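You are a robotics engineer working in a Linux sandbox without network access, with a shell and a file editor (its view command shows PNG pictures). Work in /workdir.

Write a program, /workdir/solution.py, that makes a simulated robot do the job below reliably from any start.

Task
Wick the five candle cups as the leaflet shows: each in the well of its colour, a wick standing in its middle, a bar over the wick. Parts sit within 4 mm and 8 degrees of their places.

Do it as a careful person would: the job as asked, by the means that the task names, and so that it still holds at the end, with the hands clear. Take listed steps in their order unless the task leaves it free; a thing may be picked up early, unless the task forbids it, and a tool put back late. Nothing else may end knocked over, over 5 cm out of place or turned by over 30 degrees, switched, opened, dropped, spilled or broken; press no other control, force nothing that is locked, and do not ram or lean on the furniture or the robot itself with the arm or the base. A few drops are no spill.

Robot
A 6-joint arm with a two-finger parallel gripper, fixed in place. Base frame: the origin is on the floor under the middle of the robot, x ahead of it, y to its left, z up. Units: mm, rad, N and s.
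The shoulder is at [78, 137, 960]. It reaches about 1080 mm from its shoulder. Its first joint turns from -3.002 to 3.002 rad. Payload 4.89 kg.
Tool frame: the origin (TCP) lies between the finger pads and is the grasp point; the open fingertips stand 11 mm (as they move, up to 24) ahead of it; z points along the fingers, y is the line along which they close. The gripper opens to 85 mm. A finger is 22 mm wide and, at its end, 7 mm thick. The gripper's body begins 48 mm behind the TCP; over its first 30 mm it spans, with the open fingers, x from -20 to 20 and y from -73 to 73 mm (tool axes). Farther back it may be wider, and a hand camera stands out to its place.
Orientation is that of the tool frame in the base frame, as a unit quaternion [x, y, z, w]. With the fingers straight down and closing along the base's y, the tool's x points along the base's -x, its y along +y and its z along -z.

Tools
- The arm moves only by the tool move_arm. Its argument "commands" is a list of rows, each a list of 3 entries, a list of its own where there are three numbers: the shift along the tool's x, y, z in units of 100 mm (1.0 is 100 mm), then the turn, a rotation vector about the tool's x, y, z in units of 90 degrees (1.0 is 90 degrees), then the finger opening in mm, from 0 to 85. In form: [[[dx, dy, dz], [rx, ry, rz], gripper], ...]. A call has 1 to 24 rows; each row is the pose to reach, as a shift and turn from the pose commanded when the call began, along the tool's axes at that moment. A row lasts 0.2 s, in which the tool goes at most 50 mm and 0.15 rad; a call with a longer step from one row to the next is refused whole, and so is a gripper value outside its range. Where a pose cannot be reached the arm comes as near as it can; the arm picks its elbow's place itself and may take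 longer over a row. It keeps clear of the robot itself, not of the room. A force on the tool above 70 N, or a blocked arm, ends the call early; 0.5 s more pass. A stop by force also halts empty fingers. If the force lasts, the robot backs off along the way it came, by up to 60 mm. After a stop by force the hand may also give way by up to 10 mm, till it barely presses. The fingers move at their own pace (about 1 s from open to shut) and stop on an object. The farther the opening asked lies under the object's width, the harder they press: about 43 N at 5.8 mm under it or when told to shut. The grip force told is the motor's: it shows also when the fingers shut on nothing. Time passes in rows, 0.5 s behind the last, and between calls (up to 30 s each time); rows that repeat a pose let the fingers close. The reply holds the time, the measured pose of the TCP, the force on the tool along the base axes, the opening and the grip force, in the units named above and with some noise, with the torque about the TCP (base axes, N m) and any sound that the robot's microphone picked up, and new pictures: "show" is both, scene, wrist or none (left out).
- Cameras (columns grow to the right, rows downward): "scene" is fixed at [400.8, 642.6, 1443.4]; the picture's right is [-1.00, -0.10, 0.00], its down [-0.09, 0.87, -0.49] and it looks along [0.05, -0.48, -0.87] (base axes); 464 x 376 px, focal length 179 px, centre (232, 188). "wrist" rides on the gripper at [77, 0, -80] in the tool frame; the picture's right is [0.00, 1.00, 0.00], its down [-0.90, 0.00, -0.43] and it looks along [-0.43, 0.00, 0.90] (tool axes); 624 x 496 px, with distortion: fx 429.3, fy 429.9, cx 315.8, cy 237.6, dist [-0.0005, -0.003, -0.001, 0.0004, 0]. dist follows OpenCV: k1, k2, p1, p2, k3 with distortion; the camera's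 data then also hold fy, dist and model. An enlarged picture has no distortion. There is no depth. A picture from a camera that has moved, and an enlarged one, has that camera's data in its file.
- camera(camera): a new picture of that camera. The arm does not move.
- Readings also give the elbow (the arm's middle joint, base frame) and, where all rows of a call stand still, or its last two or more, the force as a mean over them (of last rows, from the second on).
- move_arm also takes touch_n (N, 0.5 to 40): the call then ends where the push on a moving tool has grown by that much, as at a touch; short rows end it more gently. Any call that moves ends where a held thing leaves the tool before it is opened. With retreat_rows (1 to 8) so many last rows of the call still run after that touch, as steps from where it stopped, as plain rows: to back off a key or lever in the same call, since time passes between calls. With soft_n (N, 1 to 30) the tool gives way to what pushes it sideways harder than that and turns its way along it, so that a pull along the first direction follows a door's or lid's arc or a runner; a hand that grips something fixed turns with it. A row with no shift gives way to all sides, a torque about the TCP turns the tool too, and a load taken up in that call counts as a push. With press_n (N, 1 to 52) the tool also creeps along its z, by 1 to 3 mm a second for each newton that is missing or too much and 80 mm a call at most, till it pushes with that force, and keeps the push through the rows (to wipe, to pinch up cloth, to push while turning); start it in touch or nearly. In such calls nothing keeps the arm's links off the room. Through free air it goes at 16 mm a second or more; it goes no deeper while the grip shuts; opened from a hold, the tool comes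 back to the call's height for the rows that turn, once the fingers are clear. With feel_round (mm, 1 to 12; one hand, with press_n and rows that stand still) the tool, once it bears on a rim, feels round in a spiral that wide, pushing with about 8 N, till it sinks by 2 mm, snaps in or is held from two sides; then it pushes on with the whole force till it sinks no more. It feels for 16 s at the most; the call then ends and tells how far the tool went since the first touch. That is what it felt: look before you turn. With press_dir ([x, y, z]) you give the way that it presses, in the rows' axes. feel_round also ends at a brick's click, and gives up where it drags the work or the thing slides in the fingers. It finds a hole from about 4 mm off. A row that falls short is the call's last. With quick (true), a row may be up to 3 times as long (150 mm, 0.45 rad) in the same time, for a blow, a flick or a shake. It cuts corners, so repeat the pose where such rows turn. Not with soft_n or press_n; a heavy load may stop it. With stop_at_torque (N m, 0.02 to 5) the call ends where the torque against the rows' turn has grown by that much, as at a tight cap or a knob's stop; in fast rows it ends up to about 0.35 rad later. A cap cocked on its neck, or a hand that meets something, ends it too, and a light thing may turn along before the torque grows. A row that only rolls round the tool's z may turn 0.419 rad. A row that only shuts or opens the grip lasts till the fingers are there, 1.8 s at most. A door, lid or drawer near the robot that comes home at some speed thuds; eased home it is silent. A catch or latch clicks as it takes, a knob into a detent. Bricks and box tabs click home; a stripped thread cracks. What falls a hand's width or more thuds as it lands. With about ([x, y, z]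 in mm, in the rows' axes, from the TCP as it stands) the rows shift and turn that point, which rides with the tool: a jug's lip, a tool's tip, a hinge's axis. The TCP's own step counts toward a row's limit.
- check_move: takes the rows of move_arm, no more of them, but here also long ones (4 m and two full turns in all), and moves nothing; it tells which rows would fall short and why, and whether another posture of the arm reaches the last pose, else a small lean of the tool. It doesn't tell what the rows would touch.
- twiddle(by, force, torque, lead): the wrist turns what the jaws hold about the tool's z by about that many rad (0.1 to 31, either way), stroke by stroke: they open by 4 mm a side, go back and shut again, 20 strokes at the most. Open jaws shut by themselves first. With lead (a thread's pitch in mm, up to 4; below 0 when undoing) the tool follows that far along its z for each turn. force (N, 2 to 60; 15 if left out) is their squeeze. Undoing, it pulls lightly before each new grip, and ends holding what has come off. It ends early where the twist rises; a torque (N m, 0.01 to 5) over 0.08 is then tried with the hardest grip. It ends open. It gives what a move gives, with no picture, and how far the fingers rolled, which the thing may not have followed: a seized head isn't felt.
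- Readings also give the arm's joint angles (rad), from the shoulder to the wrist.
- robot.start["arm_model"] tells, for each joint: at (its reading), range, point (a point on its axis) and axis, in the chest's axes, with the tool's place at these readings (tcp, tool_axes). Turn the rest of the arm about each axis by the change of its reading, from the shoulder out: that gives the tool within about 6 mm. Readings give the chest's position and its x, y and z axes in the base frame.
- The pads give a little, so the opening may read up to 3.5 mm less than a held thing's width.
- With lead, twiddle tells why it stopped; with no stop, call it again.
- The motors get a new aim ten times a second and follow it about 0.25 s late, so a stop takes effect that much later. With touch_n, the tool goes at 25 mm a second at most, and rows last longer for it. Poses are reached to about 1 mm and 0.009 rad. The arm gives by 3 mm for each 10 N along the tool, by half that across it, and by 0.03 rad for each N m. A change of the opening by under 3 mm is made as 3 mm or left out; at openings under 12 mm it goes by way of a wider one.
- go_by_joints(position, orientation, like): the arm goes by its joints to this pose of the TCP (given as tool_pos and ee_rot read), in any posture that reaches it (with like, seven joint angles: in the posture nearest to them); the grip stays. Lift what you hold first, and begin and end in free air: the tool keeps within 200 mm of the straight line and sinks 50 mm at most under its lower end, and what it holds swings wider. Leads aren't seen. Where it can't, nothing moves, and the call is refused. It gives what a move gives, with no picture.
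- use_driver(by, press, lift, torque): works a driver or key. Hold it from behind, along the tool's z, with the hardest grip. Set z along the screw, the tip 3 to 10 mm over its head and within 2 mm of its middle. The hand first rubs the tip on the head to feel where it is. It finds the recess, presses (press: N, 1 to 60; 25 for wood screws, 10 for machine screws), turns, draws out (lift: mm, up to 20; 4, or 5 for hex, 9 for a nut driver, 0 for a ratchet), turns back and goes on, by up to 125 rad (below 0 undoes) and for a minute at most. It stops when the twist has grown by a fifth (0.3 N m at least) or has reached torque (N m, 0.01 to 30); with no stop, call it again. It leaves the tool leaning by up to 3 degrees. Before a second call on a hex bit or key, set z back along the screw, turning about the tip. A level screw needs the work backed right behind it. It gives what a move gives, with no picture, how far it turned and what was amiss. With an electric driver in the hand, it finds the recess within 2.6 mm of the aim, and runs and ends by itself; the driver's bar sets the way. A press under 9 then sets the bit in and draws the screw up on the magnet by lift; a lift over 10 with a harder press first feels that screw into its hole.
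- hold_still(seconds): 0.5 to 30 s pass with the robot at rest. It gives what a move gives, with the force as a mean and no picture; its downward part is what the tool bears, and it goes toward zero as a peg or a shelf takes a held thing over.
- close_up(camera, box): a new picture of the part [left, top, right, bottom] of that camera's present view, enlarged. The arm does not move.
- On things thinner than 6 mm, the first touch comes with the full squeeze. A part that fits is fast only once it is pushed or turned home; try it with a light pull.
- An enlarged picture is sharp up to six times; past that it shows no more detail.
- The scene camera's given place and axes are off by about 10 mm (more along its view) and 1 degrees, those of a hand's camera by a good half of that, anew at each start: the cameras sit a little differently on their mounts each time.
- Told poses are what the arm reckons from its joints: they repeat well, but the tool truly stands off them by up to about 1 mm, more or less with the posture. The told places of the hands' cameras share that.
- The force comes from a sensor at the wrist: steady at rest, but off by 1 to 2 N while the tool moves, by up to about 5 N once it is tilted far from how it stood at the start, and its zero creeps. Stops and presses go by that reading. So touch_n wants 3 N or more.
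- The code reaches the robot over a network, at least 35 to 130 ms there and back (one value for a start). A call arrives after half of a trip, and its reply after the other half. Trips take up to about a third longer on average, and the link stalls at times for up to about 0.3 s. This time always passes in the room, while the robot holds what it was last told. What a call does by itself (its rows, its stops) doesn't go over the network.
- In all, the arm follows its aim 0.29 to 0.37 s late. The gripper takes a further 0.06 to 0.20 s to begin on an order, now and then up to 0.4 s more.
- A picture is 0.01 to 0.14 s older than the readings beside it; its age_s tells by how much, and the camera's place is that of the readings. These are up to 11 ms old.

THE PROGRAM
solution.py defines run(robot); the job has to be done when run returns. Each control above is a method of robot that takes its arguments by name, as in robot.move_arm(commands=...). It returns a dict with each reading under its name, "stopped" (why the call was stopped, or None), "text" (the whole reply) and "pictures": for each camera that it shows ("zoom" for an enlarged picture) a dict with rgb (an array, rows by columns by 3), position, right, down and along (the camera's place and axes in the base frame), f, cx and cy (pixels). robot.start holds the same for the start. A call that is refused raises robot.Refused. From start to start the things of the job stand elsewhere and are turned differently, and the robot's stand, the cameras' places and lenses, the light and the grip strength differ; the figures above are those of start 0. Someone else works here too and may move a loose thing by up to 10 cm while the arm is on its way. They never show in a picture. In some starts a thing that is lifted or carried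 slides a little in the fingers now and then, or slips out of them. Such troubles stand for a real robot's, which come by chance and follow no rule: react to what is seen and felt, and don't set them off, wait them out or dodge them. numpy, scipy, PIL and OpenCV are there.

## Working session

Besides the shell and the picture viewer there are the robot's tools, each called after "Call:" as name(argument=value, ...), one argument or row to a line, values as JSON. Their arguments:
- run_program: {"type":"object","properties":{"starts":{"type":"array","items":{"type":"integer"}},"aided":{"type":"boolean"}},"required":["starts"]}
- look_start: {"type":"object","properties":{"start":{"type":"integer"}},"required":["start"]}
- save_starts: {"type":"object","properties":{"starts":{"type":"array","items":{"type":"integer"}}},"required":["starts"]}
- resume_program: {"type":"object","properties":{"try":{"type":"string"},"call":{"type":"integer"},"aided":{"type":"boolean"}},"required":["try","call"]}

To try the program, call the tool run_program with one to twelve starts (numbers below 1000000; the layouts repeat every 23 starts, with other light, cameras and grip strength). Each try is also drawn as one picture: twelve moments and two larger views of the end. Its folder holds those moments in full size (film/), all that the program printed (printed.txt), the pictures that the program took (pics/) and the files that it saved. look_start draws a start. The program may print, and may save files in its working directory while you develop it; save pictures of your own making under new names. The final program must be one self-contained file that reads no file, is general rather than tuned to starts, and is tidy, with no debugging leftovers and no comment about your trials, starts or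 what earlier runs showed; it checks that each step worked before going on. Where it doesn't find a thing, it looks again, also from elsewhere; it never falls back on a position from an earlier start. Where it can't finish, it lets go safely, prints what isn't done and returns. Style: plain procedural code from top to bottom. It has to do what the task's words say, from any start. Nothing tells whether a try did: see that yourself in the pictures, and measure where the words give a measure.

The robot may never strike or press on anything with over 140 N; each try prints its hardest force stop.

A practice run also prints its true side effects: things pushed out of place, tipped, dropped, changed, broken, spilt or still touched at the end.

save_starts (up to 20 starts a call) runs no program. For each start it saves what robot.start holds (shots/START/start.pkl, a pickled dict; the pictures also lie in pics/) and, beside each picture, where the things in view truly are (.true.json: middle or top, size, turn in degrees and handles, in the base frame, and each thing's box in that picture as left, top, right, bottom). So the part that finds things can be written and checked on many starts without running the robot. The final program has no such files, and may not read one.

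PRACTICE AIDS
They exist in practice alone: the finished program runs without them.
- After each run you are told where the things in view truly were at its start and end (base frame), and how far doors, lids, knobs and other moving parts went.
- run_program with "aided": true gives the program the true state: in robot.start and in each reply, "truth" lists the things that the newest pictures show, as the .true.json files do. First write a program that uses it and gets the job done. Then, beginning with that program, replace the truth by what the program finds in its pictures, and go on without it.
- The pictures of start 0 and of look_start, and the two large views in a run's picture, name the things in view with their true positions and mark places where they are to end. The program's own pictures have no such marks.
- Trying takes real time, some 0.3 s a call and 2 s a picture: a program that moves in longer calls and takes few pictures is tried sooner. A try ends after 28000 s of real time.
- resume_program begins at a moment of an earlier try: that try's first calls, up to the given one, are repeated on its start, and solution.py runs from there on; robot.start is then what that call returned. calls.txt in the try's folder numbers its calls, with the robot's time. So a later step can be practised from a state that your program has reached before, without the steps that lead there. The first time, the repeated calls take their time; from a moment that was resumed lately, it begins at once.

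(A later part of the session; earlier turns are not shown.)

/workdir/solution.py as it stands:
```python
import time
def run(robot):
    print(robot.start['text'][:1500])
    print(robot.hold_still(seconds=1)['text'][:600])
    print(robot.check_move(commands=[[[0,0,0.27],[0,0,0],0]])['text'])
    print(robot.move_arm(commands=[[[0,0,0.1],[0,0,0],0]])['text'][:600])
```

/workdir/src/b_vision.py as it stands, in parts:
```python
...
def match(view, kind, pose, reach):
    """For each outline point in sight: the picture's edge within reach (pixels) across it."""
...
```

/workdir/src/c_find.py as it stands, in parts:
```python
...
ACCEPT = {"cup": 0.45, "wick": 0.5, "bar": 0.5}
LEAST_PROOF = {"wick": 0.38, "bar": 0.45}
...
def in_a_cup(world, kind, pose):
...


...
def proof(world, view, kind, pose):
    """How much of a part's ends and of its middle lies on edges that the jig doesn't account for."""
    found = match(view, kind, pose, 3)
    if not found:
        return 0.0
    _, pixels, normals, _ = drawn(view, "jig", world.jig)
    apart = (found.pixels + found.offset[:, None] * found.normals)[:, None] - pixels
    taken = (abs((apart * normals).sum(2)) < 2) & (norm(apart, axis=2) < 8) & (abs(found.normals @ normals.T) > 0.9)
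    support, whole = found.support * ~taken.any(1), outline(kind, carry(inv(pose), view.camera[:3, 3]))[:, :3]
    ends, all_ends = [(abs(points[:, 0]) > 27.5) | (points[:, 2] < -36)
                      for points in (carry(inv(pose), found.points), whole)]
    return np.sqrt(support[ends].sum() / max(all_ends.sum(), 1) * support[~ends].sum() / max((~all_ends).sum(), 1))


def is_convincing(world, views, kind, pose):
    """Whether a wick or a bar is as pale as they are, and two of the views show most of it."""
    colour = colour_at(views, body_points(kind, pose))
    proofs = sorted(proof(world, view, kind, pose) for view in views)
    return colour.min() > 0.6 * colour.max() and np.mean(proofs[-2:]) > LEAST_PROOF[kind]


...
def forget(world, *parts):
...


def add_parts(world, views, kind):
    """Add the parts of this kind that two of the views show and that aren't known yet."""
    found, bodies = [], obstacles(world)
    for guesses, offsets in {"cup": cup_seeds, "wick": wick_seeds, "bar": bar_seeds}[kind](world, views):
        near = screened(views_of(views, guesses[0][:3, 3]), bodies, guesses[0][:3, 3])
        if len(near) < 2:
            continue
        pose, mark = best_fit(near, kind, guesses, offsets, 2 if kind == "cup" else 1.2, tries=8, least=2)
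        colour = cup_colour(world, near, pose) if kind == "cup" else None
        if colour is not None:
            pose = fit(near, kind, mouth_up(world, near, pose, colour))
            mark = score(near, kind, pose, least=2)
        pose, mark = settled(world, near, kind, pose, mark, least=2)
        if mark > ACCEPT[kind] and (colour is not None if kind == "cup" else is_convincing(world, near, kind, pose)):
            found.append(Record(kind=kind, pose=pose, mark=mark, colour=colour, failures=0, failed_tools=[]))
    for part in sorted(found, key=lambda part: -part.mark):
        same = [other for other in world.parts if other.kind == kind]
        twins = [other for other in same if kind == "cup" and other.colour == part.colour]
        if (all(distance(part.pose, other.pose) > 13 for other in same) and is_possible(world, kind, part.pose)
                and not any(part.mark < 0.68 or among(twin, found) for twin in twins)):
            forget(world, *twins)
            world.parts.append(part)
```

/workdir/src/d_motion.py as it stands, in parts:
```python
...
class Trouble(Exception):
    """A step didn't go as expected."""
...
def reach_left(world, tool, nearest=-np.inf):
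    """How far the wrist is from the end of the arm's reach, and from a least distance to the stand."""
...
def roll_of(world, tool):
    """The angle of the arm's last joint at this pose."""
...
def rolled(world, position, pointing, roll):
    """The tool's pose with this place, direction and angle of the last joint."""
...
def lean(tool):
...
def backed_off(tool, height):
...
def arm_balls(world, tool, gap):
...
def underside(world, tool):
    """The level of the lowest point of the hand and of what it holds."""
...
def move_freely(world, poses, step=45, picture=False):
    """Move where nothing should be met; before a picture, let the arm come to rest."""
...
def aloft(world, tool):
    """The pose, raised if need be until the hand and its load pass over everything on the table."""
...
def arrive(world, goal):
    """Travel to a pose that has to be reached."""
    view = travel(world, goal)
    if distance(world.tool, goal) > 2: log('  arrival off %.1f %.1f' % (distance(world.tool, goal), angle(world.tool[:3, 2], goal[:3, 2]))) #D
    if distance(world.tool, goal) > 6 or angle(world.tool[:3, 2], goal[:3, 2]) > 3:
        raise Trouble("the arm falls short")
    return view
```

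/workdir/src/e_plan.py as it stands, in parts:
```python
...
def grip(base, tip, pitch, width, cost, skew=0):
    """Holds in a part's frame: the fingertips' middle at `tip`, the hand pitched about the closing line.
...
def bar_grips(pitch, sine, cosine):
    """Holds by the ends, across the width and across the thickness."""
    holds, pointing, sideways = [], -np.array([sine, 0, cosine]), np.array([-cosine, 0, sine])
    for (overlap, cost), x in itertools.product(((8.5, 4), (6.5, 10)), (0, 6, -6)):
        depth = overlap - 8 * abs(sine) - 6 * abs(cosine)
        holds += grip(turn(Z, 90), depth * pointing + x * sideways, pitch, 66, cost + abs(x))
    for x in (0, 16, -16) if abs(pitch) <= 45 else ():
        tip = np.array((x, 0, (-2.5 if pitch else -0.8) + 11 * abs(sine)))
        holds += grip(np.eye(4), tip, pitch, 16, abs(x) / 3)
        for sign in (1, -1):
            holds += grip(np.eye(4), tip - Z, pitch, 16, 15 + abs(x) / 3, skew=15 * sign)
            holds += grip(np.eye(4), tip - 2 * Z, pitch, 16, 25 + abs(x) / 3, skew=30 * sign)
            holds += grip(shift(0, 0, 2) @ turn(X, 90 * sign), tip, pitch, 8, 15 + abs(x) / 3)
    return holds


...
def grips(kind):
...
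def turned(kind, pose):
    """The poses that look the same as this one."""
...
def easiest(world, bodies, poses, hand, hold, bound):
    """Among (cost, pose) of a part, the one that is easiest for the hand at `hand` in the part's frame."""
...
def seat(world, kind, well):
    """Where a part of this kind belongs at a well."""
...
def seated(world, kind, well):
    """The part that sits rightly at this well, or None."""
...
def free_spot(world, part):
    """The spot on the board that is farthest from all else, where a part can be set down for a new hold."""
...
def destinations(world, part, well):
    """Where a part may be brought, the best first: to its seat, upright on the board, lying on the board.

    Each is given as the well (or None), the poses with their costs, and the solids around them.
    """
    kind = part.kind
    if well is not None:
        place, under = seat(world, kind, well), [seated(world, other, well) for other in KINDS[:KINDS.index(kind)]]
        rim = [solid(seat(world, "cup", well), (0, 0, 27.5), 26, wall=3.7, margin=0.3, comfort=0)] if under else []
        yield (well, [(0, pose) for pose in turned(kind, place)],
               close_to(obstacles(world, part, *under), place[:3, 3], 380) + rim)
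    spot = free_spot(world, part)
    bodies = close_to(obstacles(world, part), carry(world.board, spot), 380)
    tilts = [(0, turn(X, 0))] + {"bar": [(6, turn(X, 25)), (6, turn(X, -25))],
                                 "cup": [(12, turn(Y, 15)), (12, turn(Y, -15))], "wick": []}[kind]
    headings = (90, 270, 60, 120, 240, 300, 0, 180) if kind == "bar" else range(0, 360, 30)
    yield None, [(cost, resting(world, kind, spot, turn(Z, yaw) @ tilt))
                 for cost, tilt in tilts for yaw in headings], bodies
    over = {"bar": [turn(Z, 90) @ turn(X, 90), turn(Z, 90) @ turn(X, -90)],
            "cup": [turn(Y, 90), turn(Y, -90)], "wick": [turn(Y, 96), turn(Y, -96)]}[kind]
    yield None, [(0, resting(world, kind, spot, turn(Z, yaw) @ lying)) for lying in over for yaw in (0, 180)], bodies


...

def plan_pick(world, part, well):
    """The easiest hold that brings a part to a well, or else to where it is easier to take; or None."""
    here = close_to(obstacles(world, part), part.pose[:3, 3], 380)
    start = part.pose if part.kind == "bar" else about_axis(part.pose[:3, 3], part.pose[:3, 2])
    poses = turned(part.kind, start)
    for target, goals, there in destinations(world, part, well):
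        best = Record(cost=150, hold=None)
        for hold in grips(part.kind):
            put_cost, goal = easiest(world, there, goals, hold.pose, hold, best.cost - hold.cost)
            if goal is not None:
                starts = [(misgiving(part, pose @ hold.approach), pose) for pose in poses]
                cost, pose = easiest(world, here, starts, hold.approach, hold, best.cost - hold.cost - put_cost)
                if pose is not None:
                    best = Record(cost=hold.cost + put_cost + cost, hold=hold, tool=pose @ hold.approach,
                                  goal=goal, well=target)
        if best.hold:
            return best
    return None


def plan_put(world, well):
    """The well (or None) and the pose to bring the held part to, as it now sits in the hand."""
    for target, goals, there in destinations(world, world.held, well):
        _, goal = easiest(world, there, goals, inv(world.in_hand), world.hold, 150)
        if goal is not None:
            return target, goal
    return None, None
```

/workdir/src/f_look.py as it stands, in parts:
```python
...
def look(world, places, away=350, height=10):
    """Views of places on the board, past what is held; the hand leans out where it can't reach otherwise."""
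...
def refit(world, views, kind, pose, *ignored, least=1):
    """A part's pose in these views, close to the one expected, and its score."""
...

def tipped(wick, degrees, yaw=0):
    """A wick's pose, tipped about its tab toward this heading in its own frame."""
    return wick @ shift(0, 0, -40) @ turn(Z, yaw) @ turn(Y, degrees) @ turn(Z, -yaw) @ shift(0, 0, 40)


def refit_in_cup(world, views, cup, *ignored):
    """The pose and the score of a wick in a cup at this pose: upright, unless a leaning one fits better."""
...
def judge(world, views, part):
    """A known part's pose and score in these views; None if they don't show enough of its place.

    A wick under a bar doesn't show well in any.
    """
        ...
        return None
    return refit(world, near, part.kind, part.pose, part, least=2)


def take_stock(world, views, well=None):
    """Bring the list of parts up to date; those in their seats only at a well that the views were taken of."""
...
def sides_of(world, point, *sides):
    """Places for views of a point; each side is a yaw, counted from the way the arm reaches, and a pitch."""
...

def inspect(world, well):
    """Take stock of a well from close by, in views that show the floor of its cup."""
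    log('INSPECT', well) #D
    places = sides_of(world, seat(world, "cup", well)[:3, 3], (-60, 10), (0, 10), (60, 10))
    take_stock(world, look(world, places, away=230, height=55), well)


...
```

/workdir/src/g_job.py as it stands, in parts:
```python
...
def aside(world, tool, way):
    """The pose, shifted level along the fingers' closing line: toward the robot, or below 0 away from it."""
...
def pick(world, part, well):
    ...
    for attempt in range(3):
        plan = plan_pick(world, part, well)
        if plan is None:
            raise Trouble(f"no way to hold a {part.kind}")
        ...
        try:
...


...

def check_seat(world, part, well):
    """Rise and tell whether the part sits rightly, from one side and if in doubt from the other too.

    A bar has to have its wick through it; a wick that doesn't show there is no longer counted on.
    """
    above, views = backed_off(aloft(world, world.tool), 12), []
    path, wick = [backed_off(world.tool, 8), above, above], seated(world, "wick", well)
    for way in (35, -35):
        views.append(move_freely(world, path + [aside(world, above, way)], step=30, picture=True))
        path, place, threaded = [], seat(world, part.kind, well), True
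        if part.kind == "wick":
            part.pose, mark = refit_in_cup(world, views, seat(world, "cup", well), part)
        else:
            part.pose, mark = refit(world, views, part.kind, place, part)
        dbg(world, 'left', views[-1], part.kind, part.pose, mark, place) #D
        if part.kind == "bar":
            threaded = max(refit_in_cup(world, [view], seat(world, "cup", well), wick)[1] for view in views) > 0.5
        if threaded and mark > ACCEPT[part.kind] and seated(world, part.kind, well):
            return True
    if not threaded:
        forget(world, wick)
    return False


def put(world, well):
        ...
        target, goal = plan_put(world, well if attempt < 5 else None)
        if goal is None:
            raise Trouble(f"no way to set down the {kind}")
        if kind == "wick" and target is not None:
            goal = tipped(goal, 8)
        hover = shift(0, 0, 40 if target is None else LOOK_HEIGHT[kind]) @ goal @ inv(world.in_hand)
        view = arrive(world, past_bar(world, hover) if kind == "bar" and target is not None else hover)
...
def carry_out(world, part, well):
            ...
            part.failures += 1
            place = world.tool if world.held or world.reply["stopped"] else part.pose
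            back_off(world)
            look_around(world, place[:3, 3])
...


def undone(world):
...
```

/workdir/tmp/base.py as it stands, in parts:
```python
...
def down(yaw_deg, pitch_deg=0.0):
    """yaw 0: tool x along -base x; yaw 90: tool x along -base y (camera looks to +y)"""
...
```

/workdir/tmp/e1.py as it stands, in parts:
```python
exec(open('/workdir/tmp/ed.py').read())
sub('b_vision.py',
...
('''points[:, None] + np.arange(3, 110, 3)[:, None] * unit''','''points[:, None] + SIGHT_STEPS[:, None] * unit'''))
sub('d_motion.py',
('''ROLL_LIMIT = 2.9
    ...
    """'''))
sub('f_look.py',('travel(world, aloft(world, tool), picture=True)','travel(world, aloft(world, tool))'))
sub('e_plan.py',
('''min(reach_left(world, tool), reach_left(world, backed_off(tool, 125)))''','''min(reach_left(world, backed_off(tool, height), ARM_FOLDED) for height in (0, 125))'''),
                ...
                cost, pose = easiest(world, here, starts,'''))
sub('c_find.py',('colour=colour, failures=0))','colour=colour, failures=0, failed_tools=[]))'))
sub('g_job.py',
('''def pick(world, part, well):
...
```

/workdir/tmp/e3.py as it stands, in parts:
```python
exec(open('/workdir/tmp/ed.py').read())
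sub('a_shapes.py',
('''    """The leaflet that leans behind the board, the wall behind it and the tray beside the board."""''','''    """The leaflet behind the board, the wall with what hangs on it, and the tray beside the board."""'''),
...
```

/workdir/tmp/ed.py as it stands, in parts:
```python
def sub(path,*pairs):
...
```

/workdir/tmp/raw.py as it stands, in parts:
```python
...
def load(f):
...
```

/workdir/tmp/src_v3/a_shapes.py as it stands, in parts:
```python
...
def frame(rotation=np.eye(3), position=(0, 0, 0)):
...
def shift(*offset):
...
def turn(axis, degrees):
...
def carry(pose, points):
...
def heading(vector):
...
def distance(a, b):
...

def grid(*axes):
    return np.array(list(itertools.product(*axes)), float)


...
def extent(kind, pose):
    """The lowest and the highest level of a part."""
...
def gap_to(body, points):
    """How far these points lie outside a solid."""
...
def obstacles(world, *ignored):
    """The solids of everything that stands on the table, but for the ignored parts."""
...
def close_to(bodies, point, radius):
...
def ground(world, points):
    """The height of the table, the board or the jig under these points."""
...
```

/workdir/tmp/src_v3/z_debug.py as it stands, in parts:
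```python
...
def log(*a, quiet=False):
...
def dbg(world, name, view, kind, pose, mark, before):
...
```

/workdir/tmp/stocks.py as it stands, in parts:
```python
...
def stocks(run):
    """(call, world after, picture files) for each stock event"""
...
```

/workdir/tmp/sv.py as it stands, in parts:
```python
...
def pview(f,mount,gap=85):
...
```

Call:
resume_program(
  try="015_start66",
  call=120,
)

```text
start 66: the program ran to its end; ended at 330 s after 3 calls; force stops 0; side effects: wick stem1 is still touched; picture: runs/016_start66/film.png
truly, at the start (base frame, mm): pouring jig middle [405.0, 684.0, 762.0], turned 0.0 degrees; candle cup middle [44.0, 420.0, 773.0], turned -130.0 degrees; tabbed wick middle [572.0, 378.0, 746.0], turned -4.0 degrees; centring bar middle [655.0, 570.0, 763.0], turned 0.0 degrees; candle cup middle [126.0, 523.0, 776.0], turned -173.0 degrees; tabbed wick middle [645.0, 457.0, 789.0], turned 0.0 degrees; centring bar middle [755.0, 570.0, 763.0], turned 0.0 degrees; candle cup middle [46.0, 639.0, 776.0], turned -100.0 degrees; tabbed wick middle [705.0, 457.0, 789.0], turned 0.0 degrees; centring bar middle [685.0, 607.0, 761.0], turned 17.0 degrees; candle cup middle [45.0, 544.0, 776.0], turned 121.0 degrees; tabbed wick middle [615.0, 512.0, 789.0], turned 0.0 degrees; centring bar middle [795.0, 683.0, 760.0], turned -14.0 degrees; candle cup middle [380.0, 514.0, 776.0], turned -59.0 degrees; tabbed wick middle [675.0, 512.0, 789.0], turned 0.0 degrees; centring bar middle [717.0, 690.0, 755.0], turned 91.0 degrees
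truly, at the end (base frame, mm): pouring jig middle [405.0, 684.0, 762.0], turned 0.0 degrees; candle cup middle [261.0, 692.0, 790.0], turned -125.0 degrees; tabbed wick middle [550.0, 693.0, 891.0], turned -164.0 degrees; centring bar middle [655.0, 570.0, 763.0], turned 0.0 degrees; candle cup middle [334.0, 693.0, 790.0], turned 136.0 degrees; tabbed wick middle [405.0, 692.0, 809.0], turned 21.0 degrees; candle cup middle [405.0, 691.0, 790.0], turned -160.0 degrees; tabbed wick middle [477.0, 693.0, 809.0], turned 36.0 degrees; centring bar middle [686.0, 607.0, 761.0], turned 17.0 degrees; candle cup middle [477.0, 692.0, 790.0], turned 60.0 degrees; tabbed wick middle [261.0, 693.0, 809.0], turned 29.0 degrees; centring bar middle [795.0, 683.0, 760.0], turned -14.0 degrees; candle cup middle [548.0, 692.0, 790.0], turned -79.0 degrees; tabbed wick middle [334.0, 694.0, 809.0], turned 30.0 degrees; centring bar middle [717.0, 690.0, 755.0], turned 91.0 degrees; candle leaflet middle [405.0, 845.0, 873.0], turned 0.0 degrees
t: 327.7
tool_pos: [552.7, 700.7, 950.5]
ee_rot: [-0.573, 0.817, -0.041, -0.057]
force: [-0.6, 0.4, -0.5]
moment: [-0.02, -0.1, 0.03]
finger_gap: 3.1
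grasp_force: 27.3
joint angles: [0.817, 1.253, 0.0, 0.033, 1.157, 1.628, -0.403]
elbow: [331.0, 299.0, 1093.0]
out of reach, approached as far as the arm can: row 12 (row 12: joint 3 at its end (1 is at the shoulder); short by 4.0 mm and 0.0 rad)
joints allow a turn about the tool's z of: [3.316, -2.618]
chest position: [0.1, -0.0, 960.1]
chest axes: [[1.0, 0.0001, 0.0], [-0.0001, 1.0, 0.0], [0.0, 0.0, 1.0]]
t: 329.3
tool_pos: [552.9, 700.6, 950.9]
ee_rot: [-0.573, 0.817, -0.041, -0.057]
force: [-0.5, 0.3, -0.6]
mean force: [-0.39, 0.35, -0.62]
moment: [0.0, -0.09, 0.02]
finger_gap: 3.1
grasp_force: 28.1
joint angles: [0.817, 1.243, 0.0, 0.052, 1.168, 1.628, -0.403]
elbow: [330.1, 298.0, 1097.3]
chest position: [0.1, -0.0, 960.1]
chest axes: [[1.0, 0.0, 0.0], [0.0, 1.0, 0.0], [0.0, 0.0, 1.0]]
every row is in reach
t: 330.3
tool_pos: [552.0, 699.0, 941.7]
ee_rot: [-0.573, 0.817, -0.041, -0.057]
force: [-0.9, 0.4, 0.0]
moment: [-0.01, -0.12, 0.01]
finger_gap: 3.1
grasp_force: 27.6
joint angles: [0.817, 1.173, 0.0, 0.22, 1.265, 1.628, -0.403]
elbow: [322.9, 290.1, 1124.0]
joints allow a turn about the tool's z of: [3.316, -2.618]
chest position: [0.1, -0.0, 960.1]
chest axes: [[1.0, 0.0, 0.0], [0.0, 1.0, 0.0], [0.0, 0.0, 1.0]]
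```

```bash
cd /workdir && cat > tmp/t31.py <<'E'
exec(open('/workdir/tmp/dev.py').read())
for f in sys.argv[1:]:
    w=Record(**pickle.load(open(f,'rb')))
    for p in w.parts:
        if not any(seated(w,p.kind,k) is p for k in ALL_WELLS) and p.kind=='bar':
            t=time.time(); pl=plan_pick(w,p,4)
            print(p.kind,p.pose[:3,3],'z',p.pose[:3,2]*10,'x',p.pose[:3,0]*10,'mark %.2f'%p.mark,'extent',np.round(extent(p.kind,p.pose),1), pl and ('%.0f'%pl.cost,pl.hold.width,pl.well,'lean %.0f'%lean(pl.tool)),'%.1fs'%(time.time()-t))
    print()
E
python tmp/t31.py runs/015_start68/s0{113,133}.pkl;  grep -v ' stock \|in cup\|   well\|parts:' runs/015_start68/log.txt | cut -c1-170 | tail -32 | head -20
```

```text
bar [640.2 615.4 762.7] z [-0.1 -1.2  9.9] x [10.  -0.1  0.1] mark 0.78 extent [755.6 769.9] ('8', 16, 4, 'lean 17') 0.1s
bar [640.6 664.9 762.8] z [ 0.  -0.5 10. ] x [10.  -0.1 -0. ] mark 0.75 extent [756.3 769.3] ('6', 16, 4, 'lean 15') 0.1s
bar [740.1 614.7 762.6] z [-0.1 -1.1  9.9] x [10.  -0.1  0.1] mark 0.66 extent [755.3 769.8] ('8', 16, 4, 'lean 17') 0.1s
bar [740.5 664.4 762.1] z [-0.1 -0.4 10. ] x [10.  -0.1  0.1] mark 0.63 extent [755.5 768.7] ('12', 16, 4, 'lean 16') 0.1s
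bar [679.3 745.5 756.6] z [1.7 9.9 0.1] x [-9.9  1.7  0. ] mark 0.56 extent [748.5 764.7] None 6.4s

bar [740.3 614.3 762.1] z [-0.1 -0.2 10. ] x [10.  -0.   0.1] mark 0.63 extent [755.7 768.5] ('6', 16, 4, 'lean 15') 0.1s
bar [740.5 663.9 762.5] z [-0.1  0.2 10. ] x [10.  -0.2  0.1] mark 0.64 extent [755.9 769.1] ('17', 16, 4, 'lean 26') 0.3s
bar [679.4 745.3 756.9] z [ 1.7  9.9 -0.1] x [-9.9  1.7  0. ] mark 0.61 extent [748.8 764.9] ('39', 66, None, 'lean 30') 6.6s

 127   348s   put missed 0.0 off [-0.3  0.7] force [0.5, -0.1, 1.1] stopped in row 3: the force on the tool 
 129   352s     left bar mark 0.65 d [ 1.   0.6 -0. ] rot [ 0. -0. -0.] 
 129   352s TROUBLE [286.8 740.3 897.8] no way to hold a bar
 133   368s pick bar [740.5 663.9 762.5] tilt 1 -> well 2 2 cost 16 grip 16/34 lean 25
 134   373s     pick bar mark 0.64 d [0.1 0.3 0.1] rot [2.2 0.6 0.7] 
 136   377s   grip missed -0.0 gap 16.0 force 18 None
 138   384s     hold bar mark 0.59 d [0.1 0.2 0.3] rot [-0.4  0.4 -0.1] 
 138   384s     target cup mark 0.53 d [-0.  -0.6 -0. ] rot [-0.  0. -0.] 
 138   384s     target wick mark 0.81 d [-0.1  0.3 -0. ] rot [-0. -0. -0.] 
 140   388s   put missed 0.4 off [0.5 0.4] force [0.0, -0.2, 1.2] stopped in row 3: the force on the tool 
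 142   392s     left bar mark 0.74 d [ 0.6 -0.1  0. ] rot [ 0.  -0.   0.1] 
 142   392s pick bar [740.3 614.3 762.1] tilt 1 -> well 3 3 cost 6 grip 16/34 lean 15
 144   399s     pick bar mark 0.65 d [ 0.7 -0.3  0. ] rot [-1.2  0.2 -0.2] 
 146   402s   grip missed 0.3 gap 16.0 force 19 None
 148   409s     hold bar mark 0.56 d [-0.   0.3 -0.3] rot [-0.  -0.6 -0. ] 
 148   409s     target cup mark 0.65 d [-0.  -0.3  0. ] rot [ 0.  0. -0.] 
 148   409s     target wick mark 0.70 d [-0.1  0.8 -0. ] rot [ 0.  0. -0.] 
 150   414s   put missed -0.1 off [-0.1 -0.1] force [-0.1, -0.3, 1.0] stopped in row 3: the force on the tool 
 152   418s     left bar mark 0.71 d [ 0.3 -1.   0. ] rot [-0. -0. -0.] 
 152   418s pick bar [679.4 745.3 756.9] tilt 90 -> well 4 None cost 39 grip 66/84 lean 29
```

```bash
cd /workdir && cat > tmp/t36.py <<'E'
exec(open('/workdir/tmp/dev.py').read())
w=Record(**pickle.load(open('runs/015_start68/s0113.pkl','rb')))
p=[p for p in w.parts if p.kind=='bar' and p.pose[1,3]>740 and p.pose[2,3]<770][0]
here=close_to(obstacles(w,p),p.pose[:3,3],380)
rows=[]
for h in grips('bar'):
    for pose in turned('bar',p.pose):
        tool=pose@h.approach
        if lean(tool)>67 or abs(tool[2,1])>.65: continue
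        sp=[reach_left(w,backed_off(tool,k)) for k in (0,125)]
        if min(sp)<-15 or abs(roll_of(w,tool))>2.9: continue
        worst=(99,)
        for height,gap in ((0,h.opening),(0,h.width),(25,h.opening),(55,h.opening)):
            pts,r=arm_balls(w,backed_off(tool,height),gap)
            worst=min(worst,((pts[:,2]-r-ground(w,pts)).min(),'ground',height))
            for k,b in enumerate(here): worst=min(worst,((gap_to(b,pts)-r).min()-b.margin,'body %s'%inv(b.inverse)[:3,3].round(),height,(inv(tool)@np.r_[pts[np.argmin(gap_to(b,pts)-r)],1])[:3].round()))
        rows.append((worst[0],'w %d/%d cost %.0f lean %.0f dir %.0f reach %s'%(h.width,h.opening,h.cost,lean(tool),heading(tool[:3,2]),np.round(sp)),worst[1:]))
for r in sorted(rows,key=lambda r:-r[0])[:22]: print('%.1f'%r[0],*r[1:])
E
python tmp/t36.py
```

```text
Traceback (most recent call last):
  File "/workdir/tmp/t36.py", line 16, in <module>
    for k,b in enumerate(here): worst=min(worst,((gap_to(b,pts)-r).min()-b.margin,'body %s'%inv(b.inverse)[:3,3].round(),height,(inv(tool)@np.r_[pts[np.argmin(gap_to(b,pts)-r)],1])[:3].round()))
                                      ~~~^^^^^^^^^^^^^^^^^^^^^^^^^^^^^^^^^^^^^^^^^^^^^^^^^^^^^^^^^^^^^^^^^^^^^^^^^^^^^^^^^^^^^^^^^^^^^^^^^^^^^^^^^^^^^^^^^^^^^^^^^^^^^^^^^^^^^^^^^^^^^^^^^^^^^^^^^
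ValueError: The truth value of an array with more than one element is ambiguous. Use a.any() or a.all()
```

```bash
cd /workdir && sed -i 's/\[:3\].round()))$/[:3].round().astype(int).tolist()))/' tmp/t36.py && python tmp/t36.py
```

```text
4.8 w 8/26 cost 20 lean 25 dir -8 reach [ -2. -12.] ('ground', 0)
4.8 w 8/26 cost 20 lean 35 dir -9 reach [11.  5.] ('ground', 0)
4.6 w 8/17 cost 26 lean 35 dir -9 reach [11.  5.] ('ground', 0)
4.6 w 8/17 cost 26 lean 25 dir -8 reach [ -2. -12.] ('ground', 0)
2.1 w 8/17 cost 21 lean 25 dir -8 reach [ 5. -5.] ('body [657. 665. 755.]', 0, [-11, 15, 16])
1.2 w 8/26 cost 15 lean 25 dir -8 reach [ 5. -5.] ('body [657. 665. 755.]', 0, [-11, 20, 16])
-0.2 w 66/84 cost 16 lean 31 dir 80 reach [58. 50.] ('body [723. 664. 755.]', 0, [-11, 49, 11])
-0.2 w 66/84 cost 16 lean 31 dir 80 reach [58. 50.] ('body [723. 664. 755.]', 0, [11, -49, 11])
-0.6 w 8/17 cost 26 lean 25 dir -8 reach [11.  1.] ('body [657. 665. 755.]', 0, [0, 15, 24])
-1.8 w 66/75 cost 22 lean 31 dir 80 reach [66. 59.] ('body [723. 664. 755.]', 0, [0, 44, 14])
-1.8 w 66/75 cost 22 lean 31 dir 80 reach [66. 59.] ('body [723. 664. 755.]', 0, [0, -44, 14])
-1.9 w 66/84 cost 10 lean 31 dir 80 reach [57. 49.] ('body [723. 664. 755.]', 0, [-11, 45, 11])
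-1.9 w 66/84 cost 10 lean 31 dir 80 reach [57. 49.] ('body [723. 664. 755.]', 0, [11, -45, 11])
-2.0 w 66/75 cost 22 lean 31 dir 80 reach [58. 50.] ('body [723. 664. 755.]', 0, [-11, 44, 14])
-2.0 w 66/75 cost 22 lean 31 dir 80 reach [58. 50.] ('body [723. 664. 755.]', 0, [11, -44, 14])
-2.0 w 66/75 cost 16 lean 31 dir 80 reach [65. 59.] ('body [723. 664. 755.]', 0, [0, 44, 14])
-2.0 w 66/75 cost 16 lean 31 dir 80 reach [65. 59.] ('body [723. 664. 755.]', 0, [0, -44, 14])
-2.0 w 66/75 cost 16 lean 31 dir 80 reach [62. 55.] ('body [723. 664. 755.]', 0, [-4, 44, 14])
-2.0 w 66/75 cost 16 lean 31 dir 80 reach [62. 55.] ('body [723. 664. 755.]', 0, [4, -44, 14])
-2.1 w 66/75 cost 16 lean 46 dir 80 reach [88. 90.] ('body [723. 664. 755.]', 0, [-11, 45, 14])
-2.2 w 66/75 cost 16 lean 31 dir 80 reach [57. 49.] ('body [723. 664. 755.]', 0, [-11, 44, 14])
-2.2 w 66/75 cost 16 lean 31 dir 80 reach [57. 49.] ('body [723. 664. 755.]', 0, [11, -44, 14])
```

```bash
cd /workdir && cat > tmp/e2.py <<'E'
exec(open('/workdir/tmp/ed.py').read())
TIPPED='''def tipped(wick, degrees, yaw=0):
    """A wick's pose, tipped about its tab toward this heading in its own frame."""
    return wick @ shift(0, 0, -40) @ turn(Z, yaw) @ turn(Y, degrees) @ turn(Z, -yaw) @ shift(0, 0, 40)


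'''
sub('f_look.py',(TIPPED,''),
('''def inspect(world, well):
    """Take stock of a well from close by, in views that show the floor of its cup."""
    log('INSPECT', well) #D
    places = sides_of(world, seat(world, "cup", well)[:3, 3], (-60, 10), (0, 10), (60, 10))
    take_stock(world, look(world, places, away=230, height=55), well)
''','''def close_views(world, well):
    """Views of a well from close by, which show the floor of its cup."""
    places = sides_of(world, seat(world, "cup", well)[:3, 3], (-60, 10), (0, 10), (60, 10))
    return look(world, places, away=230, height=55)


def inspect(world, well):
    log('INSPECT', well) #D
    take_stock(world, close_views(world, well), well)
'''))
sub('a_shapes.py',('def grid(*axes):',TIPPED+'def grid(*axes):'))
sub('c_find.py',
('''    """How much of a part's ends and of its middle lies on edges that the jig doesn't account for."""
    found = match(view, kind, pose, 3)
    if not found:
        return 0.0
''','''    """The shares of a part's ends and of its middle that lie on edges which the jig doesn't account for."""
    found = match(view, kind, pose, 3)
    if not found:
        return 0.0, 0.0
'''),
('''    return np.sqrt(support[ends].sum() / max(all_ends.sum(), 1) * support[~ends].sum() / max((~all_ends).sum(), 1))
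''','''    return support[ends].sum() / max(all_ends.sum(), 1), support[~ends].sum() / max((~all_ends).sum(), 12)
'''),
('''    """Whether a wick or a bar is as pale as they are, and two of the views show most of it."""
''','''    """Whether a wick or a bar is as pale as they are, and two of the views show most of it.

    Of a wick in a cup only the rod counts.
    """
'''),
('''    proofs = sorted(proof(world, view, kind, pose) for view in views)
    return colour.min() > 0.6 * colour.max() and np.mean(proofs[-2:]) > LEAST_PROOF[kind]
''','''    ends, middles = np.array([proof(world, view, kind, pose) for view in views]).T
    proofs, least = (middles, 0.48) if in_a_cup(world, kind, pose) else (np.sqrt(ends * middles), LEAST_PROOF[kind])
    return colour.min() > 0.6 * colour.max() and np.sort(proofs)[-2:].mean() > least
'''))
sub('e_plan.py',
('''            holds += grip(shift(0, 0, 2) @ turn(X, 90 * sign), tip, pitch, 8, 15 + abs(x) / 3)
''','''            for skew in (0, 15, -15):
                holds += grip(shift(0, 0, 2) @ turn(X, 90 * sign), tip, pitch, 8, 15 + abs(x) / 3 + abs(skew), skew)
'''),
('''        yield (well, [(0, pose) for pose in turned(kind, place)],
''','''        yield (well, [(0, tipped(pose, 8) if kind == "wick" else pose) for pose in turned(kind, place)],
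'''),
('''def plan_pick(world, part, well):
    """The easiest hold that brings a part to a well, or else to where it is easier to take; or None."""
    here = close_to(obstacles(world, part), part.pose[:3, 3], 380)
''','''def plan_pick(world, part, well, leeway=0):
    """The easiest hold that brings a part to a well, or else to where it is easier to take; or None.

    The hand may come closer than usual to the things around the part by `leeway`.
    """
    here = [Record(**{**vars(body), "margin": body.margin - leeway})
            for body in close_to(obstacles(world, part), part.pose[:3, 3], 380)]
'''),
('''    """The well (or None) and the pose to bring the held part to, as it now sits in the hand."""
    for target, goals, there in destinations(world, world.held, well):
        _, goal = easiest(world, there, goals, inv(world.in_hand), world.hold, 150)
        if goal is not None:
            return target, goal
    return None, None
''','''    """The well (or None) and the pose to bring the held part to, as it now sits in the hand.

    Where nothing else suits, it goes onto the board as it hangs from a hand that points down.
    """
    for target, goals, there in destinations(world, world.held, well):
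        raised = [(cost + 30, shift(0, 0, 4) @ pose) for cost, pose in goals if target is None]
        _, goal = easiest(world, there, goals + raised, inv(world.in_hand), world.hold, 150)
        if goal is not None:
            return target, goal
    tool = rolled(world, carry(world.board, free_spot(world, world.held)), -Z, 0)
    return None, shift(0, 0, world.board[2, 3] - underside(world, tool)) @ tool @ world.in_hand
'''))
sub('g_job.py',
('''        plan = plan_pick(world, part, well)
''','''        plan = plan_pick(world, part, well) or plan_pick(world, part, well, leeway=2)
'''),
('''        if goal is None:
            raise Trouble(f"no way to set down the {kind}")
        if kind == "wick" and target is not None:
            goal = tipped(goal, 8)
''',''),
('''def check_seat(world, part, well):
    """Rise and tell whether the part sits rightly, from one side and if in doubt from the other too.

    A bar has to have its wick through it; a wick that doesn't show there is no longer counted on.
    """
    above, views = backed_off(aloft(world, world.tool), 12), []
    path, wick = [backed_off(world.tool, 8), above, above], seated(world, "wick", well)
    for way in (35, -35):
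        views.append(move_freely(world, path + [aside(world, above, way)], step=30, picture=True))
        path, place, threaded = [], seat(world, part.kind, well), True
        if part.kind == "wick":
            part.pose, mark = refit_in_cup(world, views, seat(world, "cup", well), part)
        else:
            part.pose, mark = refit(world, views, part.kind, place, part)
        dbg(world, 'left', views[-1], part.kind, part.pose, mark, place) #D
        if part.kind == "bar":
            threaded = max(refit_in_cup(world, [view], seat(world, "cup", well), wick)[1] for view in views) > 0.5
        if threaded and mark > ACCEPT[part.kind] and seated(world, part.kind, well):
            return True
    if not threaded:
        forget(world, wick)
    return False
''','''def shows_wick(world, views, well):
    """Whether one of the views shows the wick of a well standing in its place."""
    wick = seated(world, "wick", well)
    return any(refit_in_cup(world, [view], seat(world, "cup", well), wick)[1] > 0.5 for view in views)


def check_seat(world, part, well):
    """Tell from above whether the part sits rightly, from one side and if in doubt from the other too.

    A bar has to have its wick through it; a wick that doesn't show there is no longer counted on.
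    """
    above, place, views = world.tool, seat(world, part.kind, well), []
    world.opening = 85
    for way in (32, -32):
        views.append(move_freely(world, [aside(world, above, way)], step=12, picture=True))
        if part.kind == "wick":
            part.pose, mark = refit_in_cup(world, views, seat(world, "cup", well), part)
        else:
            part.pose, mark = refit(world, views, part.kind, place, part)
        dbg(world, 'left', views[-1], part.kind, part.pose, mark, place) #D
        threaded = part.kind != "bar" or shows_wick(world, views[-1:], well)
        if threaded and mark > ACCEPT[part.kind] and seated(world, part.kind, well):
            return True
    if part.kind == "bar" and not shows_wick(world, views + close_views(world, well), well):
        forget(world, seated(world, "wick", well))
    return False
'''),
('''    world.parts.append(part)
    if target is None or not check_seat(world, part, target):
        part.failures += 1
        move_freely(world, [backed_off(world.tool, 8)], step=30)
''','''    world.parts.append(part)
    move_freely(world, [backed_off(world.tool, 8), backed_off(aloft(world, world.tool), 12)], step=30)
    if target is None or not check_seat(world, part, target):
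        part.failures += 1
'''),
('''            place = world.tool if world.held or world.reply["stopped"] else part.pose
''','''            place = world.tool if world.held or world.reply["stopped"] else part.pose
'''))
sub('z_debug.py',('''                return r
''','''                if 'out of reach' in r['text']: log('SHORT', [l for l in r['text'].splitlines() if 'out of reach' in l][0][40:], r['tool_pos'])
                return r
'''))
sub('d_motion.py',("if distance(world.tool, goal) > 2: log","if distance(world.tool, goal) > 4: log"))
E
python tmp/e2.py && python tmp/build.py && python tmp/t31.py runs/015_start68/s0113.pkl && cat > tmp/t32.py <<'E'
exec(open('/workdir/tmp/stocks.py').read())
def dbg_stock(*a): pass
w=Record(**pickle.load(open('runs/015_start42/s0111.pkl','rb')))
t,g=plan_put(w,None); print(t,g.round(2),lean(g@inv(w.in_hand)))
for call,w,fs in stocks('runs/015_start46'):
    if call in (178,204):
        take_stock(w,[pview(f,w.mount) for f in fs],2); print(call,undone(w))
E
python tmp/t32.py
```

```text
1771 lines
bar [640.2 615.4 762.7] z [-0.1 -1.2  9.9] x [10.  -0.1  0.1] mark 0.78 extent [755.6 769.9] ('8', 16, 4, 'lean 17') 0.1s
bar [640.6 664.9 762.8] z [ 0.  -0.5 10. ] x [10.  -0.1 -0. ] mark 0.75 extent [756.3 769.3] ('6', 16, 4, 'lean 15') 0.1s
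bar [740.1 614.7 762.6] z [-0.1 -1.1  9.9] x [10.  -0.1  0.1] mark 0.66 extent [755.3 769.8] ('8', 16, 4, 'lean 17') 0.1s
bar [740.5 664.4 762.1] z [-0.1 -0.4 10. ] x [10.  -0.1  0.1] mark 0.63 extent [755.5 768.7] ('12', 16, 4, 'lean 16') 0.1s
bar [679.3 745.5 756.6] z [1.7 9.9 0.1] x [-9.9  1.7  0. ] mark 0.56 extent [748.5 764.7] ('39', 8, None, 'lean 16') 6.6s

None [[ -0.1   0.    1.  194.4]
 [  0.    1.   -0.  499.7]
 [ -1.    0.   -0.1 759.3]
 [  0.    0.    0.    1. ]] 29.982775366068573
178 [('bar', 2)]
204 [('bar', 2)]
```

```bash
cd /workdir; ls; wc -l src/*.py solution.py; ls runs | tail -20; df -h . | tail -1
```

```text
pics
runs
shots
solution.py
src
start0
tmp
   267 src/a_shapes.py
   299 src/b_vision.py
   252 src/c_find.py
   224 src/d_motion.py
   175 src/e_plan.py
   179 src/f_look.py
   315 src/g_job.py
    53 src/z_debug.py
  1771 solution.py
  3535 total
013_start38
013_start39
013_start42
013_start45
013_start52
013_start60
013_start63
013_start8
014_start42
015_start42
015_start46
015_start47
015_start53
015_start55
015_start58
015_start63
015_start65
015_start66
015_start68
016_start66
/dev/vda        252G  5.1G   77G   7% /
```

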